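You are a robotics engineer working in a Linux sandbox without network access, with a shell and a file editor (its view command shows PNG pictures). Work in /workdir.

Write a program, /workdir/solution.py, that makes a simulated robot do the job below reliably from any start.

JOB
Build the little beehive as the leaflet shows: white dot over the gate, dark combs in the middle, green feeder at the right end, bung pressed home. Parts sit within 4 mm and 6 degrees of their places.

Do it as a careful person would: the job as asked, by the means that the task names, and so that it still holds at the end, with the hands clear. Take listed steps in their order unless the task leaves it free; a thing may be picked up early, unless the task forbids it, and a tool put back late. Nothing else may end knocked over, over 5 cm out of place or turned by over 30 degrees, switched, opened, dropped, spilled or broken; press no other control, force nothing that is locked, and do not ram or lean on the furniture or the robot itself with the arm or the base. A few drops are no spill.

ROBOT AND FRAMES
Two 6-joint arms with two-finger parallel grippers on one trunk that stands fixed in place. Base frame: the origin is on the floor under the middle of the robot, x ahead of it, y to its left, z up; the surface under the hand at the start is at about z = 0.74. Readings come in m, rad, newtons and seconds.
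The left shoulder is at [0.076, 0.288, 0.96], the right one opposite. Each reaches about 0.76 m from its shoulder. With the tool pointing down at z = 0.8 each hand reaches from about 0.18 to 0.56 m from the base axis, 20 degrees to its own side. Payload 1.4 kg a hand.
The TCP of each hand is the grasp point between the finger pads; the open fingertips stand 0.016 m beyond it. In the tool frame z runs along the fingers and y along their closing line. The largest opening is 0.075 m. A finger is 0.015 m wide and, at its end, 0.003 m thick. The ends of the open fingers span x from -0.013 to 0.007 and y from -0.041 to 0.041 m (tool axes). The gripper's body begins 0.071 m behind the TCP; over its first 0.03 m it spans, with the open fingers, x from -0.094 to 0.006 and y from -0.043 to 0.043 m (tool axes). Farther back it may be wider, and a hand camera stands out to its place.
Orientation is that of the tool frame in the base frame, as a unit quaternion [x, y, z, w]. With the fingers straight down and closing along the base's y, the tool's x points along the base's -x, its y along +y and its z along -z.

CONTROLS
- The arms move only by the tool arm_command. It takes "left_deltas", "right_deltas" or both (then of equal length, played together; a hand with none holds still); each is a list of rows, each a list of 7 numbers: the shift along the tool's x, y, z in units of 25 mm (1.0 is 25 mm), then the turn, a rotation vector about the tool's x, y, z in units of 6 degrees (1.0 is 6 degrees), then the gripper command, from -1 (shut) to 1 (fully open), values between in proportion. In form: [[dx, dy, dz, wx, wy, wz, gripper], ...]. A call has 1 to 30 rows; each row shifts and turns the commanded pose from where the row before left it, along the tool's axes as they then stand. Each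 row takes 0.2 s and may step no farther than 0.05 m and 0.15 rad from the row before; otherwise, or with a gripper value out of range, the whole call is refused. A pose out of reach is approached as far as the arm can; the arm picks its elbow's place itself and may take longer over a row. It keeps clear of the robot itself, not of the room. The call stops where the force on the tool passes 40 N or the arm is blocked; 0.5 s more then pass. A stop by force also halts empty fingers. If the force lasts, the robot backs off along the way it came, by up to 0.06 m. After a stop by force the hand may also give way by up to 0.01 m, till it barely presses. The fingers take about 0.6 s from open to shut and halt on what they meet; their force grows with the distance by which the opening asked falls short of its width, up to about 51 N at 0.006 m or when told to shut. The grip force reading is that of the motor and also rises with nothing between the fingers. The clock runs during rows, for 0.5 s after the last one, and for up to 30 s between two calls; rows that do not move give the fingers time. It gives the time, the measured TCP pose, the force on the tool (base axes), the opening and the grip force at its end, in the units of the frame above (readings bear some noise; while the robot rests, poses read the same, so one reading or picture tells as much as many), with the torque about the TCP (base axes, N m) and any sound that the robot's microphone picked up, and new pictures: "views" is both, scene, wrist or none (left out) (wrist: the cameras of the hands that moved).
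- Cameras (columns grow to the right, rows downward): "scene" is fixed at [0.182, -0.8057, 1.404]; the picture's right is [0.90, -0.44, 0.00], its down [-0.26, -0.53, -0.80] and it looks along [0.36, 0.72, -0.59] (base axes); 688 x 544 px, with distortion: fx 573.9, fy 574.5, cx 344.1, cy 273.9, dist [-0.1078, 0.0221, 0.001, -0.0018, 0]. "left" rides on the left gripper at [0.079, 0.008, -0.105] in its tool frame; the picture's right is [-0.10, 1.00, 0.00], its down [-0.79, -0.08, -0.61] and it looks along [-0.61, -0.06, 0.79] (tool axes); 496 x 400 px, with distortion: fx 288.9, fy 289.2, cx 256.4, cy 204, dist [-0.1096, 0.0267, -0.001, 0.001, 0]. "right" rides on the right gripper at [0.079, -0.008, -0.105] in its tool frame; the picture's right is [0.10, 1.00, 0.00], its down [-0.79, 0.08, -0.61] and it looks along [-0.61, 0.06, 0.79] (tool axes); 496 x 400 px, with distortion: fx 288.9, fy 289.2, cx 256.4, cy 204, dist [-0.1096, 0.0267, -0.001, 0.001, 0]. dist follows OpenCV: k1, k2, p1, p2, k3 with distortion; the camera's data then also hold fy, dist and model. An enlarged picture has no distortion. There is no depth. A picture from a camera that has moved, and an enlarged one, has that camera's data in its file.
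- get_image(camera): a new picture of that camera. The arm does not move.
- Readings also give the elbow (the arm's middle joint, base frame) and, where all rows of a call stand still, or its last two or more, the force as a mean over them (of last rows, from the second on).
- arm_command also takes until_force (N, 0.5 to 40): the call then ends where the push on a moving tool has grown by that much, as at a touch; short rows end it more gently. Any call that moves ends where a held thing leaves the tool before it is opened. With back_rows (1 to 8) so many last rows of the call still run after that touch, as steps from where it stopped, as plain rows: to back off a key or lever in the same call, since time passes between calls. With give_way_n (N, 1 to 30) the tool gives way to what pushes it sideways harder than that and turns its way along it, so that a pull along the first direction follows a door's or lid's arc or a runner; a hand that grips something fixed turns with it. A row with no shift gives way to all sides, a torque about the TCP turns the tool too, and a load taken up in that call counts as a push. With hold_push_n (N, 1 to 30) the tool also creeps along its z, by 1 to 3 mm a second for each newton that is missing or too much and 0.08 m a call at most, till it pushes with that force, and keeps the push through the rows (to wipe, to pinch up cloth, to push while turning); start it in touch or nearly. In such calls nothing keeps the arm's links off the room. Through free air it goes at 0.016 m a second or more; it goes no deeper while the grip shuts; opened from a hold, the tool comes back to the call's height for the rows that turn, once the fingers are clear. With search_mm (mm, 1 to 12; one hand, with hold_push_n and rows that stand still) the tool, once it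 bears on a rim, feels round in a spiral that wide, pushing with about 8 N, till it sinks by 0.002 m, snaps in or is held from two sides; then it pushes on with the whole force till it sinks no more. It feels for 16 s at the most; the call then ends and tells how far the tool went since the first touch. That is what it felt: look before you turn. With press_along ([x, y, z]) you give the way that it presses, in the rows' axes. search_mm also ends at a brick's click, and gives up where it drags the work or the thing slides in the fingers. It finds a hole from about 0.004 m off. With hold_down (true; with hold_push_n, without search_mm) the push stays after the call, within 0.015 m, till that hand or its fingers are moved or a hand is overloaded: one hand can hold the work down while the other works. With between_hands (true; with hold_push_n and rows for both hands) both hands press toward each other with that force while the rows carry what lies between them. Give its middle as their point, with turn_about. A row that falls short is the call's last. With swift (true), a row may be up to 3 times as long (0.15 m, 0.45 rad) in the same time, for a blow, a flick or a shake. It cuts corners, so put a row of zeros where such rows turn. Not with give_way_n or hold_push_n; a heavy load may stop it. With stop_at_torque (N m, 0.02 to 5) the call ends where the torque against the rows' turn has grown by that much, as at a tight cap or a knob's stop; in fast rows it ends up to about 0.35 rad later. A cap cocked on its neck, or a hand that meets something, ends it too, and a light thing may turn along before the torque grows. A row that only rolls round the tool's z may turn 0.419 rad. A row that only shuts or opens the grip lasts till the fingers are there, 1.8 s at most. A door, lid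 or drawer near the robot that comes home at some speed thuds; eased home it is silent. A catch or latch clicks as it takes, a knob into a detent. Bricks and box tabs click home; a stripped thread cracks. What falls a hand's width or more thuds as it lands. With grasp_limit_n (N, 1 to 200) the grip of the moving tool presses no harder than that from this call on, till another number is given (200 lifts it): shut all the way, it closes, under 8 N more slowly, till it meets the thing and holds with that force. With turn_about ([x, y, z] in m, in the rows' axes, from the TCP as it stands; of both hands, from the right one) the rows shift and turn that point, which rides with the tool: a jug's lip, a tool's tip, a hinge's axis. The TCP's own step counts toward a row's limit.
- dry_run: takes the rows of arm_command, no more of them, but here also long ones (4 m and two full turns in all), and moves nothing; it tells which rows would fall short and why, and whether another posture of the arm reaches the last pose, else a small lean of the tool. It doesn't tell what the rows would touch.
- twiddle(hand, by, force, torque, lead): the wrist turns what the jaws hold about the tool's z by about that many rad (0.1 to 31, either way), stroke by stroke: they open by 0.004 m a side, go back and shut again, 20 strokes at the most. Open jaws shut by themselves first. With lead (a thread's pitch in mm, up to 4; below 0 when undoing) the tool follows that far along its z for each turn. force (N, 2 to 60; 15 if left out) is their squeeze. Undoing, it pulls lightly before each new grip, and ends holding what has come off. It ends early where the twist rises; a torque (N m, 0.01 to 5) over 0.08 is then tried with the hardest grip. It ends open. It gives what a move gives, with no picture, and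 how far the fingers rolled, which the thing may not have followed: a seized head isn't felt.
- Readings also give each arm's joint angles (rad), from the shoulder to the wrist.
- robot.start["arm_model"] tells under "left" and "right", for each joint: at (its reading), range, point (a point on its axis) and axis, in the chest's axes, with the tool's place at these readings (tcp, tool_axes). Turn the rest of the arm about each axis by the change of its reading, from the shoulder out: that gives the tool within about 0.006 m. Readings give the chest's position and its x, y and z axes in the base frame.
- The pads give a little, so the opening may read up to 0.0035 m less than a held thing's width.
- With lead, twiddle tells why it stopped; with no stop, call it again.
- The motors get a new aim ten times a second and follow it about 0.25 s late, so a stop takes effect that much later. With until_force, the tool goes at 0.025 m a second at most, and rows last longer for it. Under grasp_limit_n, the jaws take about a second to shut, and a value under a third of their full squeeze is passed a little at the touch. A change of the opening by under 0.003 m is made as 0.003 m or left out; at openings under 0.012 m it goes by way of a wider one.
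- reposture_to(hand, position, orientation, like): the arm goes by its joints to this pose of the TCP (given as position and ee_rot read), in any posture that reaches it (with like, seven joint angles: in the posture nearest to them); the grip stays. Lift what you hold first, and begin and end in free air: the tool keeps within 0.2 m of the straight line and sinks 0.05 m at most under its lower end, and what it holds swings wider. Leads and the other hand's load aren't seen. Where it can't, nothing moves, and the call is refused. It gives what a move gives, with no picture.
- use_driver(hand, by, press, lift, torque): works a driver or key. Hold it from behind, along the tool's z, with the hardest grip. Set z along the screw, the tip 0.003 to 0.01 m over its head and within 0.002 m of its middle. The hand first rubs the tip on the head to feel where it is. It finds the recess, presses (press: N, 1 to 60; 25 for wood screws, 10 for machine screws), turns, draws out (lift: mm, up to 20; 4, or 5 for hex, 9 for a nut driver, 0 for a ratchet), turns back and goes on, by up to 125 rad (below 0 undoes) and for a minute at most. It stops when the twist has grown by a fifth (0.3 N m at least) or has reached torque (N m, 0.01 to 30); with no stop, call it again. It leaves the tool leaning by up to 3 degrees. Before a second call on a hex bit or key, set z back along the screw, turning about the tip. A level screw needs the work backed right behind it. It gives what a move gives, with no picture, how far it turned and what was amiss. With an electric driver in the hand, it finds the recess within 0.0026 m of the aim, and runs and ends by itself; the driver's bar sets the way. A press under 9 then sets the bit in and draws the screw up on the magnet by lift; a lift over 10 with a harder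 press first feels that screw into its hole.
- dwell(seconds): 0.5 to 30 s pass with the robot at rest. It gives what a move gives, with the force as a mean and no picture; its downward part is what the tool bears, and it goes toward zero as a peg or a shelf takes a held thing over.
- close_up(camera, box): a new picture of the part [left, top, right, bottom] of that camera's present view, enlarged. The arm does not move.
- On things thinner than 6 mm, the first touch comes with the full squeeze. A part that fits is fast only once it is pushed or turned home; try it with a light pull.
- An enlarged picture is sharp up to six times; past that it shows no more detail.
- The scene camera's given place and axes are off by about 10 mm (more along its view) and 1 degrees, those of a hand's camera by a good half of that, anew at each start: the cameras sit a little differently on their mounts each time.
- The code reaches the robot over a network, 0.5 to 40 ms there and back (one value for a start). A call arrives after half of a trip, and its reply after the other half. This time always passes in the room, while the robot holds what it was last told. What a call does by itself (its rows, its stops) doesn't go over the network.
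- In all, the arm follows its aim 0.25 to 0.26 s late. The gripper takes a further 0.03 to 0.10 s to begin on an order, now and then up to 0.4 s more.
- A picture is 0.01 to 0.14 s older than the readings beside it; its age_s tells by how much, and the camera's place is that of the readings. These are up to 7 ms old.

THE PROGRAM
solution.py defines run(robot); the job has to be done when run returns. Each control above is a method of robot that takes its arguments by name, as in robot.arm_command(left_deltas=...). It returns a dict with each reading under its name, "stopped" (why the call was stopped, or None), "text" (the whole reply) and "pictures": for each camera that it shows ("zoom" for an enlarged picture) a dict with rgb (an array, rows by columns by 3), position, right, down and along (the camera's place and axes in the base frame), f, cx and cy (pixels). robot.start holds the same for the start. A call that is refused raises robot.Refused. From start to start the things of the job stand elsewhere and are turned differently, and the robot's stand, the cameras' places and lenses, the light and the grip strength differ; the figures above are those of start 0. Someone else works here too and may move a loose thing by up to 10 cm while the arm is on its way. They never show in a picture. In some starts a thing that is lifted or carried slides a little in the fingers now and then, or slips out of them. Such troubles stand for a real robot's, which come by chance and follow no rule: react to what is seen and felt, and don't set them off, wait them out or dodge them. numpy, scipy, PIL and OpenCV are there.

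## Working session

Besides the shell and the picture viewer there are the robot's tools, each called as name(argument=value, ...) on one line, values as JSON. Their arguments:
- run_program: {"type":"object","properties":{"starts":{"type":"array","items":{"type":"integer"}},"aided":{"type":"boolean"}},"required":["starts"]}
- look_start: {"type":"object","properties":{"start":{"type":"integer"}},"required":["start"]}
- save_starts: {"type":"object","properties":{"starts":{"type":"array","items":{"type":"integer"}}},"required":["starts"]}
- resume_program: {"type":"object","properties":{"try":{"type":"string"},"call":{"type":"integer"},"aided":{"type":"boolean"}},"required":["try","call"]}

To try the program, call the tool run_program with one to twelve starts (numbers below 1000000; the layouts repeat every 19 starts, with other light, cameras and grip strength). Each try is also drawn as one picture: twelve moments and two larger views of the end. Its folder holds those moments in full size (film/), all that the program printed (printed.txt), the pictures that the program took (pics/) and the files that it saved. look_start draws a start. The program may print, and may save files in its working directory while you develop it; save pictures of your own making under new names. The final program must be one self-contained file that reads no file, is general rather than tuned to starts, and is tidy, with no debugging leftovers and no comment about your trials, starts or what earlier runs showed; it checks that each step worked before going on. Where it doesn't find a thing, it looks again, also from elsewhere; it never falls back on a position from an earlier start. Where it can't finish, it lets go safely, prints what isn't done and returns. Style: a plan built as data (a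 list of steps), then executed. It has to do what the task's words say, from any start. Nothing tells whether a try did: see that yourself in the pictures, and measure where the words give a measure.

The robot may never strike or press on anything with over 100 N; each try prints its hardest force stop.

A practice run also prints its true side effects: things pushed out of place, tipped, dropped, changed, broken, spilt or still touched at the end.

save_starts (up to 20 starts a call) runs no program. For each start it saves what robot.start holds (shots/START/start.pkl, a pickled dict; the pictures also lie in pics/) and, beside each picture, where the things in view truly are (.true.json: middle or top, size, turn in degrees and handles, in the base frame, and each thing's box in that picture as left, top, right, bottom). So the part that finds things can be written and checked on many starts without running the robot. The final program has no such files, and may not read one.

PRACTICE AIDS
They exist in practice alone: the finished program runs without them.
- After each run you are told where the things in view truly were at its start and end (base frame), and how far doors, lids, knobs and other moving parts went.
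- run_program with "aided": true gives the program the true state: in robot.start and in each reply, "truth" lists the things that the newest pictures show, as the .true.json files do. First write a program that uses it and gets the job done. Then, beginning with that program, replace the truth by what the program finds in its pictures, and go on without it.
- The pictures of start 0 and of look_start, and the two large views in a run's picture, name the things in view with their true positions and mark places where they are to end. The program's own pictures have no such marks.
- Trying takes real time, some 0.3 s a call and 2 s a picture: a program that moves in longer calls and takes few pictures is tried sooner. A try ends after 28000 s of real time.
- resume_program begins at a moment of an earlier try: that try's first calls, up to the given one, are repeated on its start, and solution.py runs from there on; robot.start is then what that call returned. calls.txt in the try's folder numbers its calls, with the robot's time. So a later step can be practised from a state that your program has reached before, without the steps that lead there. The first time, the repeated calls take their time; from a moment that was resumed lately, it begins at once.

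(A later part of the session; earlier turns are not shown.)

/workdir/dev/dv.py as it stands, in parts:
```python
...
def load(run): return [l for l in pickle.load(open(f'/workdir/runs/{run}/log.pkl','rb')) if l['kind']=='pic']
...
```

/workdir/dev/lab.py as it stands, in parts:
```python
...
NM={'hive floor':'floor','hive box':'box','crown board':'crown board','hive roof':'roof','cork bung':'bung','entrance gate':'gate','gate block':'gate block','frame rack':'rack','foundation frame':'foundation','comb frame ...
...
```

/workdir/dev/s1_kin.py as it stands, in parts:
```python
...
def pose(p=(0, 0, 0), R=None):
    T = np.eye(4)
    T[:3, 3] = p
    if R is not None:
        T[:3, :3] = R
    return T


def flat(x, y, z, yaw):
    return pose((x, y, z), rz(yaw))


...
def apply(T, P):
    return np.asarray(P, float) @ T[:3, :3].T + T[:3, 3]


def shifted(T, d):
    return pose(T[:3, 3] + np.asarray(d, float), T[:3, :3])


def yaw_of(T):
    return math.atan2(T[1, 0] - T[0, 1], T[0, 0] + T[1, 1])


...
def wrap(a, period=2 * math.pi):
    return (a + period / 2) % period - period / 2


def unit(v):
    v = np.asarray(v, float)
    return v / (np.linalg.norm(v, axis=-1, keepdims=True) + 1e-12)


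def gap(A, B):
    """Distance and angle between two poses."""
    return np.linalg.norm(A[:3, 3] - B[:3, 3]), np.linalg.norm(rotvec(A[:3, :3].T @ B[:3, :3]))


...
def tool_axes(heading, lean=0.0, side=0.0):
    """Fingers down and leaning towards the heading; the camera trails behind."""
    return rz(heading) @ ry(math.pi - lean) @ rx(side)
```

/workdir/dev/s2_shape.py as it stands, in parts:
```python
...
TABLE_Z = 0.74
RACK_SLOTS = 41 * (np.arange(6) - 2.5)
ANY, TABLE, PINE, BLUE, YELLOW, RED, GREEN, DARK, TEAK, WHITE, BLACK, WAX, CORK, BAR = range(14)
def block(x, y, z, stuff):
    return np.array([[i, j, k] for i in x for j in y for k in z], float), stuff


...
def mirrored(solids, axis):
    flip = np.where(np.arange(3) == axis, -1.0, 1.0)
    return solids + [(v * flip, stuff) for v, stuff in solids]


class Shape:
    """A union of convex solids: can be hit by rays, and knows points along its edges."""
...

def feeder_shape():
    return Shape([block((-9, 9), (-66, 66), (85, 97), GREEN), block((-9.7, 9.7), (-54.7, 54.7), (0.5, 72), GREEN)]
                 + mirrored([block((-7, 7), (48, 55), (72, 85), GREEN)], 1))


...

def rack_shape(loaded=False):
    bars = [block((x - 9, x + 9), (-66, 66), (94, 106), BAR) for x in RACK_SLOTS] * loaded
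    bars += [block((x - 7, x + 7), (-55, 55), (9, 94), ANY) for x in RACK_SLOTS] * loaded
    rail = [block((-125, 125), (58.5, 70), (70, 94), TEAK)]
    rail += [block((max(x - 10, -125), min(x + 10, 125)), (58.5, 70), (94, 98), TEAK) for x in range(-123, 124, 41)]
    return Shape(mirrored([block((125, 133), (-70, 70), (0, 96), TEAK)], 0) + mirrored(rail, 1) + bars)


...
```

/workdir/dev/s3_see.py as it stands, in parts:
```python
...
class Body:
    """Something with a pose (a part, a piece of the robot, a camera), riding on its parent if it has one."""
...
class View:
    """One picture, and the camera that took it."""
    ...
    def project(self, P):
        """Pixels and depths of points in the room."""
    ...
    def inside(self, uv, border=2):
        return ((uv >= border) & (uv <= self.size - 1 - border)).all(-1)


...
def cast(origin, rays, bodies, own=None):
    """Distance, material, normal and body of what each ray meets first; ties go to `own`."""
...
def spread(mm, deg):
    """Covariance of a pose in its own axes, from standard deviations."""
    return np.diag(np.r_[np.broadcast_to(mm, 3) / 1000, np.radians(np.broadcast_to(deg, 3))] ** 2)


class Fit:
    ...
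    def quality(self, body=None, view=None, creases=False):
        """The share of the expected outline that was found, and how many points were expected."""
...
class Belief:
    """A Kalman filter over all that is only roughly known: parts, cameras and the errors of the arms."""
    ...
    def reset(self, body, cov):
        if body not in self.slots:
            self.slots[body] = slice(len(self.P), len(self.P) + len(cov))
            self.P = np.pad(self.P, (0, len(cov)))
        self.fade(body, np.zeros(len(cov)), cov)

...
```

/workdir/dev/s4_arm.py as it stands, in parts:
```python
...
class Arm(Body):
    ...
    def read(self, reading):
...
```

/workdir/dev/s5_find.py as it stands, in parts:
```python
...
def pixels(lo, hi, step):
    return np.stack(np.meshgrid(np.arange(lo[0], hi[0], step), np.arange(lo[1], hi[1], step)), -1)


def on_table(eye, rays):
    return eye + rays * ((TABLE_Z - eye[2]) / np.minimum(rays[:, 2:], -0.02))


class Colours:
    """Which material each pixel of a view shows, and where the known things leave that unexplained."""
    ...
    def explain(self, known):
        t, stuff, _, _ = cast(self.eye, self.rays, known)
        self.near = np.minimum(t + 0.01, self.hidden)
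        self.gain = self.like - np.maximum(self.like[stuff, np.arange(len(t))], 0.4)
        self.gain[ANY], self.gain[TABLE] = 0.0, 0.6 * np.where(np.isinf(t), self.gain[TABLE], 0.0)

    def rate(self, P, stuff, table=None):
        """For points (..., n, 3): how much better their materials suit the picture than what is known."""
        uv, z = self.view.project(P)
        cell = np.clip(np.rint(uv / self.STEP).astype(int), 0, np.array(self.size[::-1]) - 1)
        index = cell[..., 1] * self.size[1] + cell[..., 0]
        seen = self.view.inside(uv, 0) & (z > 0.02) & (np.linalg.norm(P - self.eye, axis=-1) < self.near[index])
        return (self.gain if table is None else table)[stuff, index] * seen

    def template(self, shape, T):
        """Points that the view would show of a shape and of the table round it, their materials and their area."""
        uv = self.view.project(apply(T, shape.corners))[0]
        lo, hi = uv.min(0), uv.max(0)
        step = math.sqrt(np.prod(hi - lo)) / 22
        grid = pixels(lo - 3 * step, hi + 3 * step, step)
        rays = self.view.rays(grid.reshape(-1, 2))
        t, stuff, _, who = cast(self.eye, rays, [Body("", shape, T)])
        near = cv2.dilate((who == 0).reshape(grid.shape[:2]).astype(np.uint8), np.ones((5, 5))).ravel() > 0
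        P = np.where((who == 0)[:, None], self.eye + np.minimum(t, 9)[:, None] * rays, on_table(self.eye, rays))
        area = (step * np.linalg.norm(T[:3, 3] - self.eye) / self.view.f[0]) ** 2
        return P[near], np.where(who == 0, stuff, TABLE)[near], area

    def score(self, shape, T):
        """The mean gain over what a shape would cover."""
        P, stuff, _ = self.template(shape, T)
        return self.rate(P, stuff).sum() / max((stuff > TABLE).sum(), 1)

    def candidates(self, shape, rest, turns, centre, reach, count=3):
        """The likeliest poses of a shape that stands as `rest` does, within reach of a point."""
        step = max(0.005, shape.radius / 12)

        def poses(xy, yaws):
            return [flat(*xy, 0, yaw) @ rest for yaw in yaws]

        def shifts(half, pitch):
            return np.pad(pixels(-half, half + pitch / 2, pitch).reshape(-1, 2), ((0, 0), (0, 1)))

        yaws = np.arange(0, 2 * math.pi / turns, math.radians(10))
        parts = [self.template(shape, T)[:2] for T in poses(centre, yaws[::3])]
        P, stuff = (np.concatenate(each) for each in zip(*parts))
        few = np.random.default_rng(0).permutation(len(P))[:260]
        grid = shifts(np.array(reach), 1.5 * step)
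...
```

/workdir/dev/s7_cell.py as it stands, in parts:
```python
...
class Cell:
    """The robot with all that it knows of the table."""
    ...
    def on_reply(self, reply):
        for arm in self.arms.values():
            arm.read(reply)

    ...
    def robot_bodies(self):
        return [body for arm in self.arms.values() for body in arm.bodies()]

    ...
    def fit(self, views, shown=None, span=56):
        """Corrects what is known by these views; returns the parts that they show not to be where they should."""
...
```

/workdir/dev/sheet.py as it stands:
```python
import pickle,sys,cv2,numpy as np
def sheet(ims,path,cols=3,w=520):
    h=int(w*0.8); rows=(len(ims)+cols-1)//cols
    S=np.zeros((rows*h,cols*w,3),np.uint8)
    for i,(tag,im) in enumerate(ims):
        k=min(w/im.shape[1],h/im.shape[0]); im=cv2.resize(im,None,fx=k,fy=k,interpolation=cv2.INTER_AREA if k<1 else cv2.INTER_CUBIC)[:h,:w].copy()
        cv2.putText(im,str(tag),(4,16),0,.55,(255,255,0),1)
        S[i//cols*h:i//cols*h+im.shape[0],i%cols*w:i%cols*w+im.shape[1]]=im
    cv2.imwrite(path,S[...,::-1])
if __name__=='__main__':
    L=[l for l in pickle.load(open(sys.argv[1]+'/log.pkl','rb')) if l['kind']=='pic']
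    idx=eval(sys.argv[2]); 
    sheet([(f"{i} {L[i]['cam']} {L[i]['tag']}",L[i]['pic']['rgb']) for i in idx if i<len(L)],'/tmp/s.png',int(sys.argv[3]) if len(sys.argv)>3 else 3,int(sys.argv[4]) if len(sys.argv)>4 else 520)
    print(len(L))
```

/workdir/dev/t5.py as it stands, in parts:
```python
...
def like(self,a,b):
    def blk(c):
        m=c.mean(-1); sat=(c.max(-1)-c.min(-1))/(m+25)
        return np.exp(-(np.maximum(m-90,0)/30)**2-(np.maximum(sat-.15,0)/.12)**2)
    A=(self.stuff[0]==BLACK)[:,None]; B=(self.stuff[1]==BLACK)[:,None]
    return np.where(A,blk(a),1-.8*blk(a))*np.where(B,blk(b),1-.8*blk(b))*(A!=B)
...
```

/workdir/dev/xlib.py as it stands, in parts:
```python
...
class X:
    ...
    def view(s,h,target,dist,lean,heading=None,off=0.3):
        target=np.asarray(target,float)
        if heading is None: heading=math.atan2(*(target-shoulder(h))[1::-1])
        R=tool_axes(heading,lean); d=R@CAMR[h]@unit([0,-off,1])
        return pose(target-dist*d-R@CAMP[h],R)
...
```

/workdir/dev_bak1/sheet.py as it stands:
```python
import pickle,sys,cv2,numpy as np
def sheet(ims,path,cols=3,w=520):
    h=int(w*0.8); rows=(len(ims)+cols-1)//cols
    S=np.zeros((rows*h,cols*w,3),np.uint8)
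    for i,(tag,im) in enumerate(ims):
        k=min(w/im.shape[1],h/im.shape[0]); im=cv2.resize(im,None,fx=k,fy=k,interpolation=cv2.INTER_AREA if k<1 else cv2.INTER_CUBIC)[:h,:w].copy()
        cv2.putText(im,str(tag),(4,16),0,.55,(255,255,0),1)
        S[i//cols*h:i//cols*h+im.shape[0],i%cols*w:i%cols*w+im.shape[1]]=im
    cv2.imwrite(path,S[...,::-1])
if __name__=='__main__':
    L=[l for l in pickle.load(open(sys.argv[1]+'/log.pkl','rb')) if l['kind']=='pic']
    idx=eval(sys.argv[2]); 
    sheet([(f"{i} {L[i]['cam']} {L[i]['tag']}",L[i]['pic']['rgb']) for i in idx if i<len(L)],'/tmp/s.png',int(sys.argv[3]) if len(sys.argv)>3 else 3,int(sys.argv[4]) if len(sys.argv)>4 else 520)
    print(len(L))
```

run_program(starts=[29,30,31,32,33,34,35,36,37], aided=true)

```text
start 29: the program ran to its end; ended at 75 s after 28 calls; force stops 0; side effects: none; picture: runs/015_start29/film.png
truly, at the start (base frame, m): hive floor middle [0.558, 0.176, 0.758], turned -94.0 degrees; entrance gate middle [0.341, 0.191, 0.765], turned -104.0 degrees; hive box middle [0.605, 0.484, 0.795], turned -88.0 degrees; foundation frame middle [0.377, -0.035, 0.797], turned -96.0 degrees; foundation frame middle [0.365, -0.158, 0.797], turned -96.0 degrees; comb frame middle [0.373, -0.076, 0.797], turned -96.0 degrees; comb frame middle [0.358, -0.239, 0.797], turned -96.0 degrees; foundation frame middle [0.362, -0.198, 0.797], turned -96.0 degrees; frame feeder middle [0.369, -0.117, 0.797], turned -96.0 degrees; crown board middle [0.375, 0.568, 0.752], turned -96.0 degrees; hive roof middle [0.591, -0.151, 0.785], turned -99.0 degrees; cork bung middle [0.394, 0.049, 0.755], turned 107.0 degrees; gate block middle [0.341, 0.191, 0.748], turned -104.0 degrees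; frame rack middle [0.367, -0.137, 0.789], turned -96.0 degrees
truly, at the end (base frame, m): hive floor middle [0.558, 0.176, 0.758], turned -94.0 degrees; entrance gate middle [0.341, 0.191, 0.765], turned -104.0 degrees; hive box middle [0.605, 0.484, 0.795], turned -88.0 degrees; foundation frame middle [0.377, -0.035, 0.797], turned -96.0 degrees; foundation frame middle [0.365, -0.158, 0.797], turned -96.0 degrees; comb frame middle [0.373, -0.076, 0.797], turned -96.0 degrees; comb frame middle [0.358, -0.239, 0.797], turned -96.0 degrees; foundation frame middle [0.362, -0.198, 0.797], turned -96.0 degrees; frame feeder middle [0.369, -0.117, 0.797], turned -96.0 degrees; crown board middle [0.375, 0.568, 0.752], turned -96.0 degrees; hive roof middle [0.591, -0.151, 0.785], turned -99.0 degrees; cork bung middle [0.394, 0.049, 0.755], turned 107.0 degrees; gate block middle [0.341, 0.191, 0.748], turned -104.0 degrees

start 30: the program ran to its end; ended at 76 s after 28 calls; force stops 0; side effects: none; picture: runs/015_start30/film.png
truly, at the start (base frame, m): hive floor middle [0.55, 0.019, 0.758], turned -89.0 degrees; entrance gate middle [0.382, -0.042, 0.765], turned -91.0 degrees; hive box middle [0.599, 0.364, 0.795], turned 15.0 degrees; foundation frame middle [0.377, -0.199, 0.797], turned -92.0 degrees; foundation frame middle [0.373, -0.322, 0.797], turned -92.0 degrees; comb frame middle [0.375, -0.24, 0.797], turned -92.0 degrees; comb frame middle [0.37, -0.404, 0.797], turned -92.0 degrees; foundation frame middle [0.371, -0.363, 0.797], turned -92.0 degrees; frame feeder middle [0.374, -0.281, 0.797], turned -92.0 degrees; crown board middle [0.363, 0.295, 0.752], turned -94.0 degrees; hive roof middle [0.607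, -0.288, 0.785], turned -78.0 degrees; cork bung middle [0.297, -0.013, 0.755], turned 93.0 degrees; frame rack middle [0.373, -0.302, 0.789], turned -92.0 degrees; gate block middle [0.382, -0.042, 0.748], turned -91.0 degrees
truly, at the end (base frame, m): hive floor middle [0.55, 0.019, 0.758], turned -89.0 degrees; entrance gate middle [0.382, -0.042, 0.765], turned -91.0 degrees; hive box middle [0.599, 0.364, 0.795], turned 15.0 degrees; foundation frame middle [0.377, -0.199, 0.797], turned -92.0 degrees; foundation frame middle [0.373, -0.322, 0.797], turned -92.0 degrees; comb frame middle [0.375, -0.24, 0.797], turned -92.0 degrees; comb frame middle [0.37, -0.404, 0.797], turned -92.0 degrees; foundation frame middle [0.371, -0.363, 0.797], turned -92.0 degrees; frame feeder middle [0.374, -0.281, 0.797], turned -92.0 degrees; crown board middle [0.363, 0.295, 0.752], turned -94.0 degrees; hive roof middle [0.607, -0.288, 0.785], turned -78.0 degrees; cork bung middle [0.297, -0.013, 0.755], turned 93.0 degrees; frame rack middle [0.373, -0.302, 0.789], turned -92.0 degrees

start 31: the program ran to its end; ended at 68 s after 27 calls; force stops 0; side effects: none; picture: runs/015_start31/film.png
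truly, at the start (base frame, m): hive floor middle [0.657, 0.002, 0.758], turned 87.0 degrees; entrance gate middle [0.478, -0.002, 0.765], turned -72.0 degrees; hive box middle [0.688, 0.391, 0.795], turned -110.0 degrees; foundation frame middle [0.484, -0.221, 0.797], turned -92.0 degrees; foundation frame middle [0.48, -0.344, 0.797], turned -92.0 degrees; comb frame middle [0.482, -0.262, 0.797], turned -92.0 degrees; comb frame middle [0.477, -0.426, 0.797], turned -92.0 degrees; foundation frame middle [0.478, -0.385, 0.797], turned -92.0 degrees; frame feeder middle [0.481, -0.303, 0.797], turned -92.0 degrees; crown board middle [0.473, 0.335, 0.752], turned -84.0 degrees; hive roof middle [0.737, -0.389, 0.785], turned -57.0 degrees; cork bung middle [0.424, -0.147, 0.755], turned 13.0 degrees; gate block middle [0.478, -0.002, 0.748], turned -72.0 degrees; frame rack middle [0.48, -0.324, 0.789], turned -92.0 degrees
truly, at the end (base frame, m): hive floor middle [0.657, 0.002, 0.758], turned 87.0 degrees; entrance gate middle [0.478, -0.002, 0.765], turned -72.0 degrees; hive box middle [0.688, 0.391, 0.795], turned -110.0 degrees; foundation frame middle [0.484, -0.221, 0.797], turned -92.0 degrees; foundation frame middle [0.48, -0.344, 0.797], turned -92.0 degrees; comb frame middle [0.482, -0.262, 0.797], turned -92.0 degrees; comb frame middle [0.477, -0.426, 0.797], turned -92.0 degrees; foundation frame middle [0.478, -0.385, 0.797], turned -92.0 degrees; frame feeder middle [0.481, -0.303, 0.797], turned -92.0 degrees; crown board middle [0.473, 0.335, 0.752], turned -84.0 degrees; hive roof middle [0.737, -0.389, 0.785], turned -57.0 degrees; cork bung middle [0.424, -0.147, 0.755], turned 13.0 degrees; frame rack middle [0.48, -0.324, 0.789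], turned -92.0 degrees

start 32: the program ran to its end; ended at 65 s after 27 calls; force stops 0; side effects: none; picture: runs/015_start32/film.png
truly, at the start (base frame, m): hive floor middle [0.6, -0.007, 0.758], turned -16.0 degrees; entrance gate middle [0.392, 0.012, 0.765], turned -62.0 degrees; hive box middle [0.714, 0.358, 0.795], turned -103.0 degrees; foundation frame middle [0.434, -0.235, 0.797], turned -94.0 degrees; foundation frame middle [0.424, -0.358, 0.797], turned -94.0 degrees; comb frame middle [0.431, -0.276, 0.797], turned -94.0 degrees; comb frame middle [0.418, -0.44, 0.797], turned -94.0 degrees; foundation frame middle [0.421, -0.399, 0.797], turned -94.0 degrees; frame feeder middle [0.427, -0.317, 0.797], turned -94.0 degrees; crown board middle [0.46, 0.356, 0.752], turned -122.0 degrees; hive roof middle [0.711, -0.42, 0.785], turned -124.0 degrees; cork bung middle [0.372, -0.096, 0.755], turned -130.0 degrees; gate block middle [0.392, 0.012, 0.748], turned -62.0 degrees; frame rack middle [0.426, -0.338, 0.789], turned -94.0 degrees
truly, at the end (base frame, m): hive floor middle [0.6, -0.007, 0.758], turned -16.0 degrees; entrance gate middle [0.392, 0.012, 0.765], turned -62.0 degrees; hive box middle [0.714, 0.358, 0.795], turned -103.0 degrees; foundation frame middle [0.434, -0.235, 0.797], turned -94.0 degrees; foundation frame middle [0.424, -0.358, 0.797], turned -94.0 degrees; comb frame middle [0.431, -0.276, 0.797], turned -94.0 degrees; comb frame middle [0.418, -0.44, 0.797], turned -94.0 degrees; foundation frame middle [0.421, -0.399, 0.797], turned -94.0 degrees; frame feeder middle [0.427, -0.317, 0.797], turned -94.0 degrees; crown board middle [0.46, 0.356, 0.752], turned -122.0 degrees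; hive roof middle [0.711, -0.42, 0.785], turned -124.0 degrees; cork bung middle [0.372, -0.096, 0.755], turned -130.0 degrees; frame rack middle [0.426, -0.338, 0.789], turned -94.0 degrees; gate block middle [0.392, 0.012, 0.748], turned -62.0 degrees

start 33: the program ran to its end; ended at 80 s after 29 calls; force stops 0; side effects: none; picture: runs/015_start33/film.png
truly, at the start (base frame, m): hive floor middle [0.547, 0.054, 0.758], turned -86.0 degrees; entrance gate middle [0.374, 0.077, 0.765], turned -97.0 degrees; hive box middle [0.611, 0.351, 0.795], turned -92.0 degrees; foundation frame middle [0.371, -0.185, 0.797], turned -86.0 degrees; foundation frame middle [0.379, -0.308, 0.797], turned -86.0 degrees; comb frame middle [0.374, -0.226, 0.797], turned -86.0 degrees; comb frame middle [0.385, -0.39, 0.797], turned -86.0 degrees; foundation frame middle [0.382, -0.349, 0.797], turned -86.0 degrees; frame feeder middle [0.376, -0.267, 0.797], turned -86.0 degrees; crown board middle [0.41, 0.417, 0.752], turned 81.0 degrees; hive roof middle [0.571, -0.274, 0.785], turned -89.0 degrees; cork bung middle [0.299, 0.032, 0.755], turned -84.0 degrees; gate block middle [0.374, 0.077, 0.748], turned -97.0 degrees; frame rack middle [0.378, -0.287, 0.789], turned -86.0 degrees
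truly, at the end (base frame, m): hive floor middle [0.547, 0.054, 0.758], turned -86.0 degrees; entrance gate middle [0.374, 0.077, 0.765], turned -97.0 degrees; hive box middle [0.611, 0.351, 0.795], turned -92.0 degrees; foundation frame middle [0.371, -0.185, 0.797], turned -86.0 degrees; foundation frame middle [0.379, -0.308, 0.797], turned -86.0 degrees; comb frame middle [0.374, -0.226, 0.797], turned -86.0 degrees; comb frame middle [0.385, -0.39, 0.797], turned -86.0 degrees; foundation frame middle [0.382, -0.349, 0.797], turned -86.0 degrees; frame feeder middle [0.376, -0.267, 0.797], turned -86.0 degrees; crown board middle [0.41, 0.417, 0.752], turned 81.0 degrees; hive roof middle [0.571, -0.274, 0.785], turned -89.0 degrees; cork bung middle [0.299, 0.032, 0.755], turned -84.0 degrees; frame rack middle [0.378, -0.287, 0.789], turned -86.0 degrees

start 34: the program ran to its end; ended at 71 s after 27 calls; force stops 0; side effects: none; picture: runs/015_start34/film.png
truly, at the start (base frame, m): hive floor middle [0.601, 0.065, 0.758], turned 167.0 degrees; entrance gate middle [0.364, 0.097, 0.765], turned -73.0 degrees; hive box middle [0.658, 0.345, 0.795], turned -84.0 degrees; foundation frame middle [0.475, -0.2, 0.797], turned -95.0 degrees; foundation frame middle [0.464, -0.323, 0.797], turned -95.0 degrees; comb frame middle [0.471, -0.241, 0.797], turned -95.0 degrees; comb frame middle [0.456, -0.404, 0.797], turned -95.0 degrees; foundation frame middle [0.46, -0.363, 0.797], turned -95.0 degrees; frame feeder middle [0.467, -0.282, 0.797], turned -95.0 degrees; crown board middle [0.466, 0.406, 0.752], turned -89.0 degrees; hive roof middle [0.665, -0.24, 0.785], turned -86.0 degrees; cork bung middle [0.465, -0.111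, 0.755], turned -37.0 degrees; gate block middle [0.364, 0.097, 0.748], turned -73.0 degrees; frame rack middle [0.466, -0.302, 0.789], turned -95.0 degrees
truly, at the end (base frame, m): hive floor middle [0.601, 0.065, 0.758], turned 167.0 degrees; entrance gate middle [0.364, 0.097, 0.765], turned -73.0 degrees; hive box middle [0.658, 0.345, 0.795], turned -84.0 degrees; foundation frame middle [0.475, -0.2, 0.797], turned -95.0 degrees; foundation frame middle [0.464, -0.323, 0.797], turned -95.0 degrees; comb frame middle [0.471, -0.241, 0.797], turned -95.0 degrees; comb frame middle [0.456, -0.404, 0.797], turned -95.0 degrees; foundation frame middle [0.46, -0.363, 0.797], turned -95.0 degrees; frame feeder middle [0.467, -0.282, 0.797], turned -95.0 degrees; crown board middle [0.466, 0.406, 0.752], turned -89.0 degrees; hive roof middle [0.665, -0.24, 0.785], turned -86.0 degrees; cork bung middle [0.465, -0.111, 0.755], turned -37.0 degrees; frame rack middle [0.466, -0.302, 0.789], turned -95.0 degrees; gate block middle [0.364, 0.097, 0.748], turned -73.0 degrees

start 35: the program ran to its end; ended at 66 s after 26 calls; force stops 0; side effects: none; picture: runs/015_start35/film.png
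truly, at the start (base frame, m): hive floor middle [0.697, 0.105, 0.758], turned -96.0 degrees; entrance gate middle [0.533, 0.147, 0.765], turned -95.0 degrees; hive box middle [0.723, 0.486, 0.795], turned 74.0 degrees; foundation frame middle [0.534, -0.143, 0.797], turned -98.0 degrees; foundation frame middle [0.517, -0.265, 0.797], turned -98.0 degrees; comb frame middle [0.528, -0.184, 0.797], turned -98.0 degrees; comb frame middle [0.506, -0.346, 0.797], turned -98.0 degrees; foundation frame middle [0.512, -0.306, 0.797], turned -98.0 degrees; frame feeder middle [0.523, -0.225, 0.797], turned -98.0 degrees; crown board middle [0.512, 0.395, 0.752], turned -91.0 degrees; hive roof middle [0.749, -0.342, 0.785], turned -84.0 degrees; cork bung middle [0.5, 0.026, 0.755], turned 134.0 degrees; gate block middle [0.533, 0.147, 0.748], turned -95.0 degrees; frame rack middle [0.52, -0.245, 0.789], turned -98.0 degrees
truly, at the end (base frame, m): hive floor middle [0.697, 0.105, 0.758], turned -96.0 degrees; entrance gate middle [0.533, 0.147, 0.765], turned -95.0 degrees; hive box middle [0.723, 0.486, 0.795], turned 74.0 degrees; foundation frame middle [0.534, -0.143, 0.797], turned -98.0 degrees; foundation frame middle [0.517, -0.265, 0.797], turned -98.0 degrees; comb frame middle [0.528, -0.184, 0.797], turned -98.0 degrees; comb frame middle [0.506, -0.346, 0.797], turned -98.0 degrees; foundation frame middle [0.512, -0.306, 0.797], turned -98.0 degrees; frame feeder middle [0.523, -0.225, 0.797], turned -98.0 degrees; crown board middle [0.512, 0.395, 0.752], turned -91.0 degrees; hive roof middle [0.749, -0.342, 0.785], turned -84.0 degrees; cork bung middle [0.5, 0.026, 0.755], turned 134.0 degrees; frame rack middle [0.52, -0.245, 0.789], turned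 -98.0 degrees; gate block middle [0.533, 0.147, 0.748], turned -95.0 degrees

start 36: the program ran to its end; ended at 11 s after 3 calls; force stops 0; side effects: none; picture: runs/015_start36/film.png
truly, at the start (base frame, m): hive floor middle [0.674, 0.001, 0.758], turned 85.0 degrees; entrance gate middle [0.486, 0.107, 0.765], turned -54.0 degrees; hive box middle [0.708, 0.371, 0.795], turned 11.0 degrees; foundation frame middle [0.463, -0.211, 0.797], turned -87.0 degrees; foundation frame middle [0.469, -0.334, 0.797], turned -87.0 degrees; comb frame middle [0.465, -0.252, 0.797], turned -87.0 degrees; comb frame middle [0.473, -0.416, 0.797], turned -87.0 degrees; foundation frame middle [0.471, -0.375, 0.797], turned -87.0 degrees; frame feeder middle [0.467, -0.293, 0.797], turned -87.0 degrees; crown board middle [0.463, 0.312, 0.752], turned -91.0 degrees; hive roof middle [0.701, -0.337, 0.785], turned -100.0 degrees; cork bung middle [0.432, 0.002, 0.755], turned -114.0 degrees; frame rack middle [0.468, -0.313, 0.789], turned -87.0 degrees
truly, at the end (base frame, m): hive floor middle [0.674, 0.001, 0.758], turned 85.0 degrees; entrance gate middle [0.486, 0.107, 0.765], turned -54.0 degrees; hive box middle [0.708, 0.371, 0.795], turned 11.0 degrees; foundation frame middle [0.463, -0.211, 0.797], turned -87.0 degrees; foundation frame middle [0.469, -0.334, 0.797], turned -87.0 degrees; comb frame middle [0.465, -0.252, 0.797], turned -87.0 degrees; comb frame middle [0.473, -0.416, 0.797], turned -87.0 degrees; foundation frame middle [0.471, -0.375, 0.797], turned -87.0 degrees; frame feeder middle [0.467, -0.293, 0.797], turned -87.0 degrees; crown board middle [0.463, 0.312, 0.752], turned -91.0 degrees; hive roof middle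 [0.701, -0.337, 0.785], turned -100.0 degrees; cork bung middle [0.432, 0.002, 0.755], turned -114.0 degrees; frame rack middle [0.468, -0.313, 0.789], turned -87.0 degrees

start 37: the program ran to its end; ended at 71 s after 28 calls; force stops 0; side effects: none; picture: runs/015_start37/film.png
truly, at the start (base frame, m): hive floor middle [0.647, -0.008, 0.758], turned 167.0 degrees; entrance gate middle [0.433, -0.015, 0.765], turned -98.0 degrees; hive box middle [0.755, 0.321, 0.795], turned -175.0 degrees; foundation frame middle [0.446, -0.207, 0.797], turned -90.0 degrees; foundation frame middle [0.447, -0.33, 0.797], turned -90.0 degrees; comb frame middle [0.446, -0.248, 0.797], turned -90.0 degrees; comb frame middle [0.447, -0.412, 0.797], turned -90.0 degrees; foundation frame middle [0.447, -0.371, 0.797], turned -90.0 degrees; frame feeder middle [0.446, -0.289, 0.797], turned -90.0 degrees; crown board middle [0.504, 0.35, 0.752], turned -84.0 degrees; hive roof middle [0.642, -0.39, 0.785], turned -85.0 degrees; cork bung middle [0.42, -0.118, 0.755], turned 88.0 degrees; frame rack middle [0.446, -0.31, 0.789], turned -90.0 degrees; gate block middle [0.433, -0.015, 0.748], turned -98.0 degrees
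truly, at the end (base frame, m): hive floor middle [0.647, -0.008, 0.758], turned 167.0 degrees; entrance gate middle [0.433, -0.015, 0.765], turned -98.0 degrees; hive box middle [0.755, 0.321, 0.795], turned -175.0 degrees; foundation frame middle [0.446, -0.207, 0.797], turned -90.0 degrees; foundation frame middle [0.447, -0.33, 0.797], turned -90.0 degrees; comb frame middle [0.446, -0.248, 0.797], turned -90.0 degrees; comb frame middle [0.447, -0.412, 0.797], turned -90.0 degrees; foundation frame middle [0.447, -0.371, 0.797], turned -90.0 degrees; frame feeder middle [0.446, -0.289, 0.797], turned -90.0 degrees; crown board middle [0.504, 0.35, 0.752], turned -84.0 degrees; hive roof middle [0.642, -0.39, 0.785], turned -85.0 degrees; cork bung middle [0.42, -0.118, 0.755], turned 88.0 degrees; frame rack middle [0.446, -0.31, 0.789], turned -90.0 degrees
```

```bash
cd /workdir; grep -l Traceback runs/01[45]*/log.txt; cd dev; cat > t26.py <<'EOF'
import pickle,glob,sys
from sheet import sheet
ims=[]
for r in sorted(glob.glob('/workdir/runs/01[45]_*'))[eval(sys.argv[1])]:
    st,rec=pickle.load(open(r+'/rec.pkl','rb')); ims.append((r[-2:],rec[0][2]['pictures']['scene']['rgb']))
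sheet(ims,'/tmp/s.png',4,460)
EOF
python3 t26.py "slice(0,12)"
```

```text
runs/015_start36/log.txt
```

View /tmp/s.png

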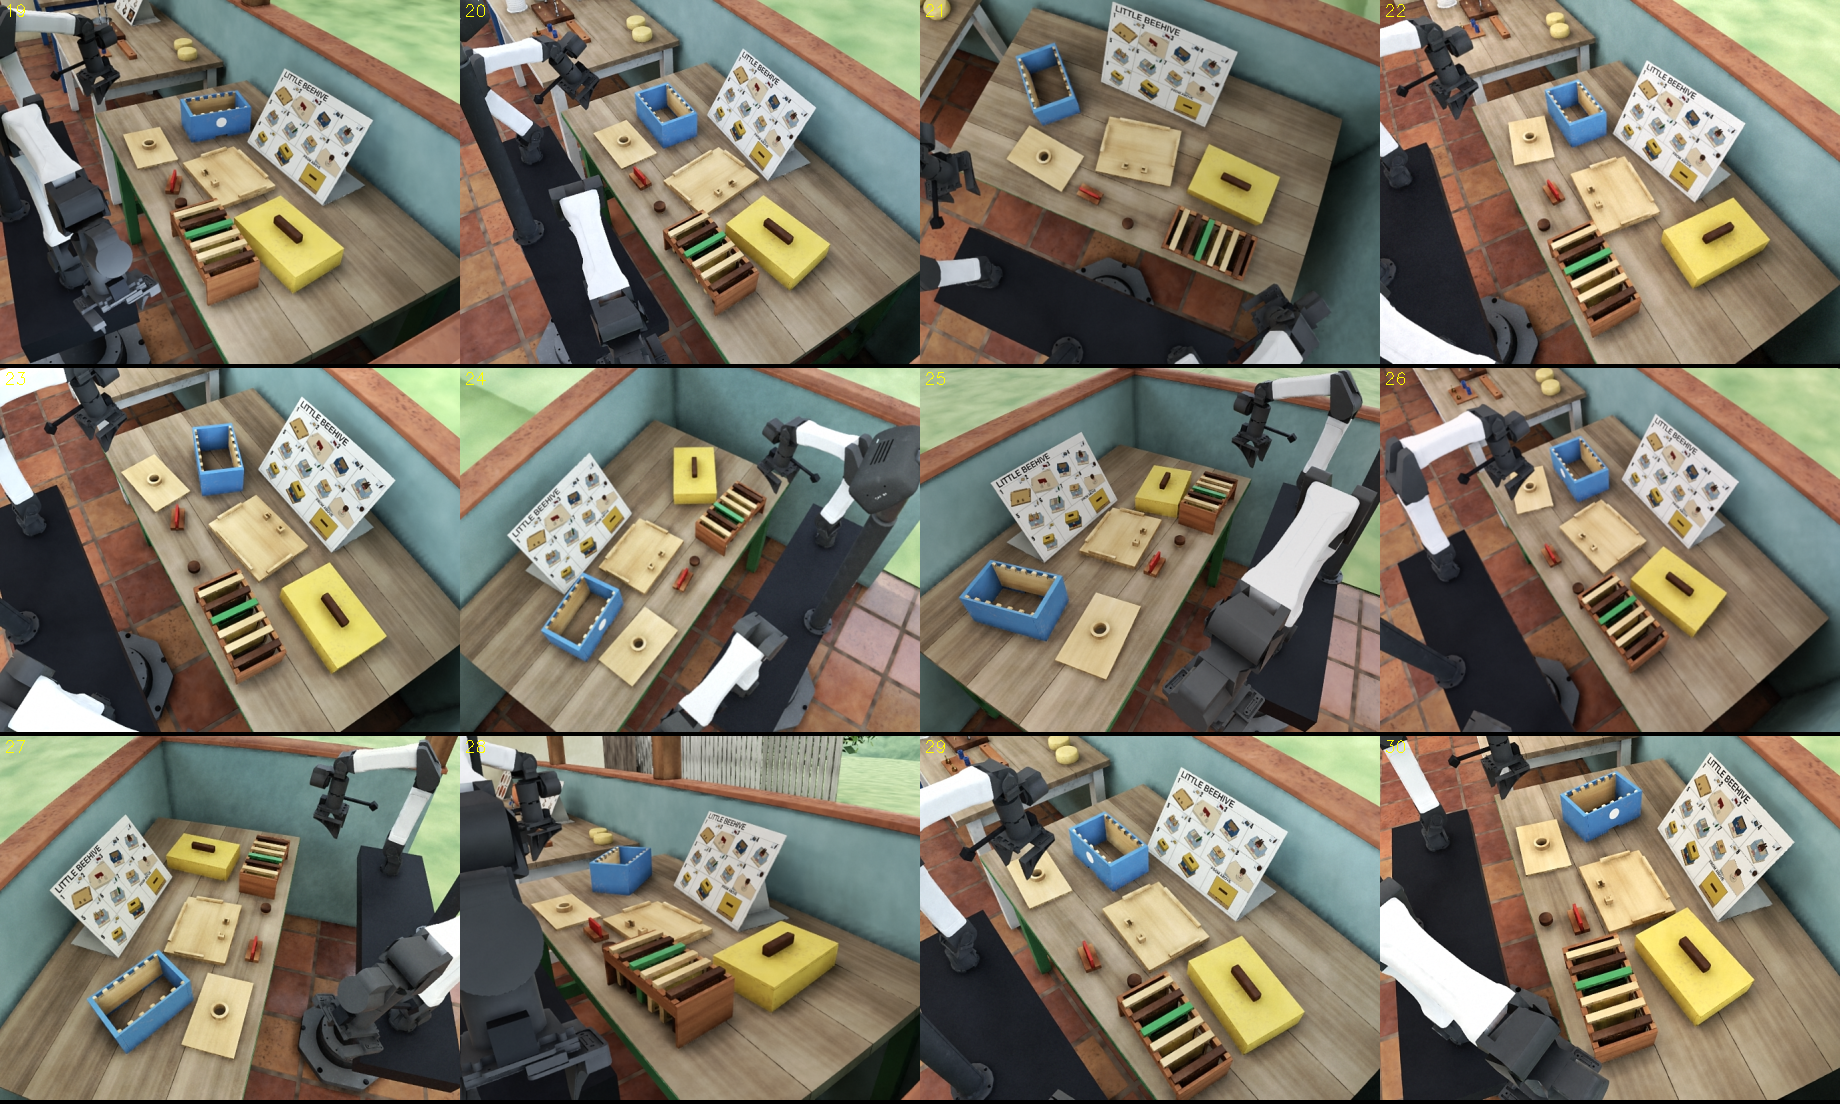

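```bash
cd /workdir/dev; tail -5 ../runs/015_start36/log.txt; rm -rf ../dev_bak2; mkdir ../dev_bak2; cp *.py ../dev_bak2/
python3 - <<'EOF'
import re
s=open('s5_find.py').read()
i=s.index('    def rate(self')
s=s[:i]+'''    def rate(self, P, stuff, table=None):
        """For points (..., n, 3): how much better their materials suit the picture than what is known."""
        uv, z = self.view.project(P)
        cell = np.clip(np.rint(uv / self.STEP).astype(int), 0, np.array(self.size[::-1]) - 1)
        index = cell[..., 1] * self.size[1] + cell[..., 0]
        seen = self.view.inside(uv, 0) & (z > 0.02) & (np.linalg.norm(P - self.eye, axis=-1) < self.near[index])
        return (self.gain if table is None else table)[stuff, index] * seen

    def template(self, group, T):
        """Points that the view would show of a body with its riders at a pose, and of the table round them.

        Gives the points, their materials and the area that each stands for.
        """
        group[0].T = T
        corners = np.vstack([apply(body.T, body.shape.corners) for body in group])
        axes = tool_axes(0) if self.eye[2] < TABLE_Z else np.linalg.svd([corners.mean(0) - self.eye])[2]
        Q = (corners - self.eye) @ axes.T
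        lo, hi = (Q[:, 1:] / Q[:, :1]).min(0), (Q[:, 1:] / Q[:, :1]).max(0)
        step = math.sqrt(np.prod(hi - lo)) / 22
        grid = pixels(lo - 3 * step, hi + 3 * step, step)
        rays = unit(np.insert(grid.reshape(-1, 2), 0, 1.0, axis=1) @ axes) * np.sign(Q[0, 0])
        t, stuff, _, who = cast(self.eye, rays, group)
        near = cv2.dilate((who >= 0).reshape(grid.shape[:2]).astype(np.uint8), np.ones((5, 5))).ravel() > 0
        P = np.where((who >= 0)[:, None], self.eye + np.minimum(t, 9)[:, None] * rays, on_table(self.eye, rays))
        return P[near], np.where(who >= 0, stuff, TABLE)[near], (step * Q[:, 0].mean()) ** 2

    def score(self, group):
        """The mean gain over what a body and its riders cover."""
        P, stuff, _ = self.template(group, group[0].T)
        return self.rate(P, stuff).sum() / max((stuff > TABLE).sum(), 1)

    def candidates(self, group, rest, turns, centre, reach, count=3):
        """The likeliest poses, with their gains, of a body that stands as `rest` does within reach of a point."""
        step = max(0.005, group[0].shape.radius / 12)

        def poses(xy, yaws):
            return [flat(*xy, 0, yaw) @ rest for yaw in yaws]

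        def shifts(half, pitch):
            return np.pad(pixels(-half, half + pitch / 2, pitch).reshape(-1, 2), ((0, 0), (0, 1)))

        yaws = np.arange(0, 2 * math.pi / turns, math.radians(10))
        parts = [self.template(group, T)[:2] for T in poses(centre, yaws[::3])]
        P, stuff = (np.concatenate(each) for each in zip(*parts))
        few = np.random.default_rng(0).permutation(len(P))[:260]
        grid = shifts(np.array(reach), 1.5 * step)
        rough = self.rate(P[few] + grid[:, None], stuff[few]).sum(1)
        found, near = [], shifts(np.full(2, 4 * step), step)
        for _ in range(count):
            peak = grid[rough.argmax()]
            rough[np.linalg.norm(grid - peak, axis=1) < 5 * step] = -np.inf
            options = []
            for T in poses(centre + peak[:2], yaws):
                P, stuff, area = self.template(group, T)
                gain = area * self.rate(P + near[:, None], stuff).sum(1)
                options.append((gain.max(), shifted(T, near[gain.argmax()])))
            found.append(max(options, key=lambda option: option[0]))
        return sorted(found, key=lambda option: -option[0])
'''
s=s.replace("axes = tool_axes(0) if self.eye[2] < TABLE_Z else np.linalg.svd([corners.mean(0) - self.eye])[2]","axes = np.linalg.svd([corners.mean(0) - self.eye])[2]")
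open('s5_find.py','w').write(s)
s=open('s2_shape.py').read()
s=s.replace('''def rack_shape(loaded=False):
    bars = [block((x - 9, x + 9), (-66, 66), (94, 106), BAR) for x in RACK_SLOTS] * loaded
    bars += [block((x - 7, x + 7), (-55, 55), (9, 94), ANY) for x in RACK_SLOTS] * loaded
''','''def rack_shape():
''').replace("mirrored(rail, 1) + bars)","mirrored(rail, 1))")
s=s.replace('''def feeder_shape():''','''def any_frame_shape():
    return Shape([block((-9, 9), (-66, 66), (85, 97), BAR), block((-7, 7), (-55, 55), (0, 85), ANY)])


def feeder_shape():''')
open('s2_shape.py','w').write(s)
EOF
cat > t27.py <<'EOF'
# candidate statistics on the recordings
from lab import *
import glob,sys
from sheet import sheet
class R:
    Refused=Exception
    def __init__(s,st): s.start=st
def load(n):
    st,rec=pickle.load(open(glob.glob(f'/workdir/runs/01[45]_start{n}')[0]+'/rec.pkl','rb')); return st,rec
if __name__=='__main__':
  ims=[]
  for n in eval(sys.argv[1]):
    st,rec=load(n); t0=time.time(); c=Cell(R(st)); c.on_reply(rec[0][3]); v=View(rec[0][2]['pictures']['scene'],c.scene); truth=rec[0][2]['truth']+st['truth']
    C=Colours(v,c.robot_bodies()); known=[]; o=f'{n} '
    for name in ('leaflet','box','roof','rack','floor','crown board','gate block','bung'):
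        k=c.kinds[name]; b=Body(name,k.shape,np.eye(4)); g=[b]
        if name=='rack': g+=[Body('f',any_frame_shape(),pose((x/1000,0,.009)),b) for x in RACK_SLOTS]
        if name=='gate block': g+=[Body('g',c.kinds['gate'].shape,pose((0,0,.006)),b)]
        cs=C.candidates(g,pose((0,0,.74)),k.turns,np.array([.85 if name=='leaflet' else .6,.05]),(.36,.66))
        res=[]
        for gain,T in cs[:2]:
            b.T=T; B=Belief(); B.reset(b,spread((10,10,.3),(.05,.05,7))); F=B.fit([v],g,g+known+c.room[:1]+c.robot_bodies()); res.append((C.score(g),*F.quality(),b.T))
        t=[t for t in truth if NM.get(t['name'])==name]
        b.T=T=res[0][3]
        o+=f'|{name[:2]} '
        if t: o+=f"{np.linalg.norm(T[:2,3]-t[0]['centre'][:2])*1e3:.0f},{math.degrees(wrap(yaw_of(T)-math.radians(t[0]['yaw']),2*math.pi/k.turns)):.0f} "
        o+=f'{res[0][0]:.2f} {res[0][1]:.1f}/{res[0][2]}'+(f' ({res[1][0]:.2f} {res[1][1]:.1f})' if gap(res[1][3],T)[0]>.02 and res[1][0]>.05 else '')
        if name=='leaflet': C=Colours(v,c.robot_bodies()+[b]); 
        known+=g; C.explain(known[1:])
    print(o,f'{time.time()-t0:.0f}s',flush=True)
EOF
export OMP_NUM_THREADS=1 OPENBLAS_NUM_THREADS=1; python3 t27.py "range(19,29)" > /tmp/a.txt 2>&1 & python3 t27.py "range(29,38)" > /tmp/b.txt 2>&1; wait; cat /tmp/a.txt /tmp/b.txt
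```

```text
                                                                                                                                                             ~~~~~~^^^^^^^^^^^^^^
  File "/workdir/dev/s7_cell.py", line 71, in part
    return next(part for part in self.parts if part.name == name)
StopIteration

19 |le 0.37 0.7/110|bo 25,0 0.55 0.8/65|ro 14,0 0.64 0.9/86|ra 15,0 0.61 0.7/230 (0.29 0.1)|fl 19,-0 0.73 0.7/49|cr 30,0 0.79 0.9/35|ga 22,-0 0.47 0.9/19 (0.06 1.0)|bu 19,2 0.55 0.0/0 (0.35 0.0) 12s
20 |le 0.39 0.7/102|bo 17,-1 0.67 0.8/78|ro 7,-0 0.60 0.7/81|ra 505,1 0.35 0.1/177 (0.23 0.1)|fl 12,1 0.66 0.9/55|cr 410,6 0.10 0.7/14 (0.11 0.5)|ga 517,37 0.07 0.2/6 (0.08 0.0)|bu 18,-2 0.66 0.0/0 (0.33 0.0) 12s
21 |le 0.39 0.9/80|bo 19,-0 0.72 0.9/92|ro 14,-0 0.62 1.0/60|ra 374,-27 0.34 0.1/223 (0.27 0.2)|fl 358,-19 0.47 0.2/60|cr 267,-72 0.28 0.8/33|ga 17,-1 0.55 0.9/24 (0.27 0.2)|bu 19,-6 0.66 0.0/0 (0.52 0.0) 12s
22 |le 0.39 0.9/111 (0.26 0.2)|bo 3,-0 0.62 0.8/82 (0.15 0.0)|ro 5,-0 0.70 1.0/81|ra 2,-1 0.66 0.6/262 (0.32 0.1)|fl 2,179 0.76 0.9/56|cr 4,-1 0.79 0.9/38|ga 326,-8 0.23 0.4/20 (0.17 0.3)|bu 1,-2 0.67 0.0/0 (0.34 0.0) 11s
23 |le 0.38 0.8/116|bo 12,0 0.78 0.9/74 (0.15 0.0)|ro 10,0 0.68 1.0/72|ra 12,0 0.70 0.6/284 (0.39 0.1)|fl 11,-0 0.74 0.8/64|cr 14,-0 0.79 1.0/43|ga 12,-0 0.50 1.0/20 (0.21 0.2)|bu 10,6 0.64 0.0/0 (0.35 0.0) 12s
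24 |le 0.40 0.6/106|bo 26,-0 0.68 0.8/123 (0.14 0.1)|ro 36,0 0.63 0.8/51|ra 370,41 0.29 0.1/184|fl 358,-95 0.29 0.5/57 (0.30 0.2)|cr 276,-83 0.24 0.8/22 (0.22 0.7)|ga 28,0 0.57 0.9/25 (0.22 0.4)|bu 30,1 0.68 0.0/0 (0.48 0.0) 11s
25 |le 0.32 0.9/105|bo 13,-0 0.68 0.8/128|ro 2,-0 0.55 0.8/46|ra 707,7 0.41 0.1/263 (0.38 0.2)|fl 7,-1 0.61 0.8/50|cr 54,7 0.16 0.3/11 (0.16 0.0)|ga 5,-1 0.60 0.8/22 (0.11 0.0)|bu 4,3 0.70 0.0/0 (0.47 0.0) 11s
26 |le 0.39 0.7/104|bo 26,179 0.67 0.6/76 (0.08 0.0)|ro 13,-0 0.60 1.0/62|ra 697,-3 0.32 0.2/156 (0.24 0.1)|fl 20,-1 0.72 0.7/55|cr 27,-0 0.51 0.8/31|ga 287,-4 0.23 0.3/21 (0.23 0.2)|bu 624,-4 0.45 0.0/0 (0.46 0.0) 11s
27 |le 0.31 0.8/109|bo 11,1 0.62 0.8/131 (0.14 0.0)|ro 7,1 0.65 1.0/52|ra 405,15 0.31 0.1/170 (0.30 0.1)|fl 307,-1 0.37 0.7/51|cr 340,3 0.32 0.8/20|ga 3,-0 0.59 0.9/20|bu 2,1 0.72 0.0/0 (0.45 0.0) 11s
28 |le 0.31 0.6/106 (0.17 0.1)|bo 61,-0 0.57 0.6/58|ro 41,0 0.59 0.7/88|ra 34,1 0.57 0.6/284|fl 46,1 0.52 0.6/42|cr 48,1 0.73 0.7/36|ga 697,49 0.07 0.0/0 (0.07 0.0)|bu 435,0 0.34 0.3/6 (0.23 0.2) 11s
29 |le 0.34 0.5/125 (0.25 0.1)|bo 42,178 0.61 0.6/102 (0.07 0.0)|ro 27,-1 0.66 0.8/97|ra 23,-1 0.64 0.6/302 (0.21 0.1)|fl 39,-2 0.69 0.7/70|cr 38,-1 0.54 0.8/42|ga 30,-1 0.58 0.9/26 (0.08 0.0)|bu 29,-7 0.54 0.0/0 (0.38 0.0) 12s
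30 |le 0.34 0.8/126|bo 35,-0 0.56 0.7/82|ro 16,-2 0.65 0.9/95|ra 512,-2 0.30 0.1/199 (0.19 0.1)|fl 25,-1 0.66 0.9/65|cr 283,-86 0.15 0.9/26 (0.14 0.9)|ga 23,-1 0.54 0.9/27 (0.23 0.4)|bu 24,-3 0.66 0.0/0 (0.35 0.0) 12s
31 |le 0.39 0.8/104|bo 448,81 0.11 0.0/102|ro 14,1 0.69 1.0/83|ra 680,3 0.41 0.2/161|fl 412,100 0.36 0.6/31 (0.37 0.5)|cr 424,75 0.25 0.7/20 (0.21 0.2)|ga 21,1 0.41 0.7/18 (0.22 0.4)|bu 270,7 0.47 0.0/0 (0.39 0.0) 11s
32 |le 0.18 0.1/67|bo 54,0 0.44 0.7/59|ro 49,1 0.21 0.7/32|ra 736,3 0.16 0.1/181 (0.11 0.2)|fl 85,-80 0.15 0.5/18|cr 88,-42 0.12 0.5/17 (0.10 0.5)|ga 228,72 0.08 0.0/2 (0.08 0.0)|bu 47,-0 0.67 0.0/0 (0.30 0.0) 12s
33 |le 0.34 0.6/100|bo 315,-70 0.27 0.1/127 (0.17 0.1)|ro 11,0 0.64 1.0/50|ra 725,12 0.30 0.1/203 (0.32 0.1)|fl 8,-0 0.69 0.8/50|cr 63,38 0.12 0.3/23 (0.15 0.6)|ga 11,0 0.51 1.0/21|bu 12,-6 0.66 0.0/0 (0.51 0.0) 12s
34 |le 0.34 0.7/100|bo 35,1 0.67 0.8/114 (0.28 0.1)|ro 44,1 0.64 0.9/47|ra 730,17 0.48 0.1/236 (0.32 0.1)|fl 40,1 0.70 0.8/51|cr 34,1 0.20 0.9/12 (0.19 0.7)|ga 37,1 0.60 1.0/17|bu 38,7 0.62 0.0/0 (0.52 0.0) 11s
35 |le 0.38 0.5/90 (0.24 0.3)|bo 38,0 0.56 0.7/49|ro 9,0 0.69 0.6/99|ra 6,1 0.68 0.5/229 (0.35 0.2)|fl 20,-0 0.75 0.6/52|cr 31,0 0.81 0.9/35|ga 465,5 0.19 0.2/22 (0.08 0.0)|bu 14,-4 0.69 0.0/0 (0.31 0.0) 12s
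36 |le 0.39 0.8/96|bo 1,-0 0.67 0.7/138|ro 16,0 0.62 0.8/51|ra 418,-10 0.29 0.1/196 (0.20 0.1)|fl 364,93 0.31 0.3/65 (0.24 0.5)|cr 424,90 0.19 0.7/21 (0.14 0.5)|ga 0.58 1.0/24|bu 18,4 0.70 0.0/0 (0.42 0.0) 12s
37 |le 0.40 0.9/119|bo 19,0 0.64 0.9/66|ro 12,0 0.65 1.0/100|ra 575,1 0.35 0.2/183 (0.42 0.1)|fl 14,-179 0.76 0.7/51|cr 16,1 0.80 0.7/38|ga 11,2 0.53 1.0/18 (0.09 0.0)|bu 331,2 0.45 0.0/0 (0.36 0.0) 11s
```

```bash
cd /workdir/dev; cat > t28.py <<'EOF'
from t27 import *
COL=np.array([(0,0,0),(120,110,100),(240,220,160),(0,80,255),(255,255,0),(255,0,0),(0,220,0),(70,30,10),(200,100,40),(255,255,255),(0,0,0),(255,160,0),(255,0,255)],np.uint8)
ims=[]
for n in eval(sys.argv[1]):
    st,rec=load(n); c=Cell(R(st)); k=int(sys.argv[2]) if len(sys.argv)>2 else 0; c.on_reply(rec[k][3]); cam=rec[k][0]
    v=View(next(iter(rec[k][2]['pictures'].values())),c.scene if cam=='scene' else c.arms[cam].camera)
    C=Colours(v,c.robot_bodies()); L=C.like[1:BAR]; im=(COL[L.argmax(0)+1]*L.max(0)[:,None]).astype(np.uint8).reshape(*C.size,3); im[np.isfinite(C.hidden).reshape(C.size)]=(0,60,60)
    ims+=[(n,v.rgb),(n,im)]
sheet(ims,'/tmp/s.png',4,460)
EOF
python3 t28.py "[31,32,33,34,37,24]"
```

```text
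(no output)
```

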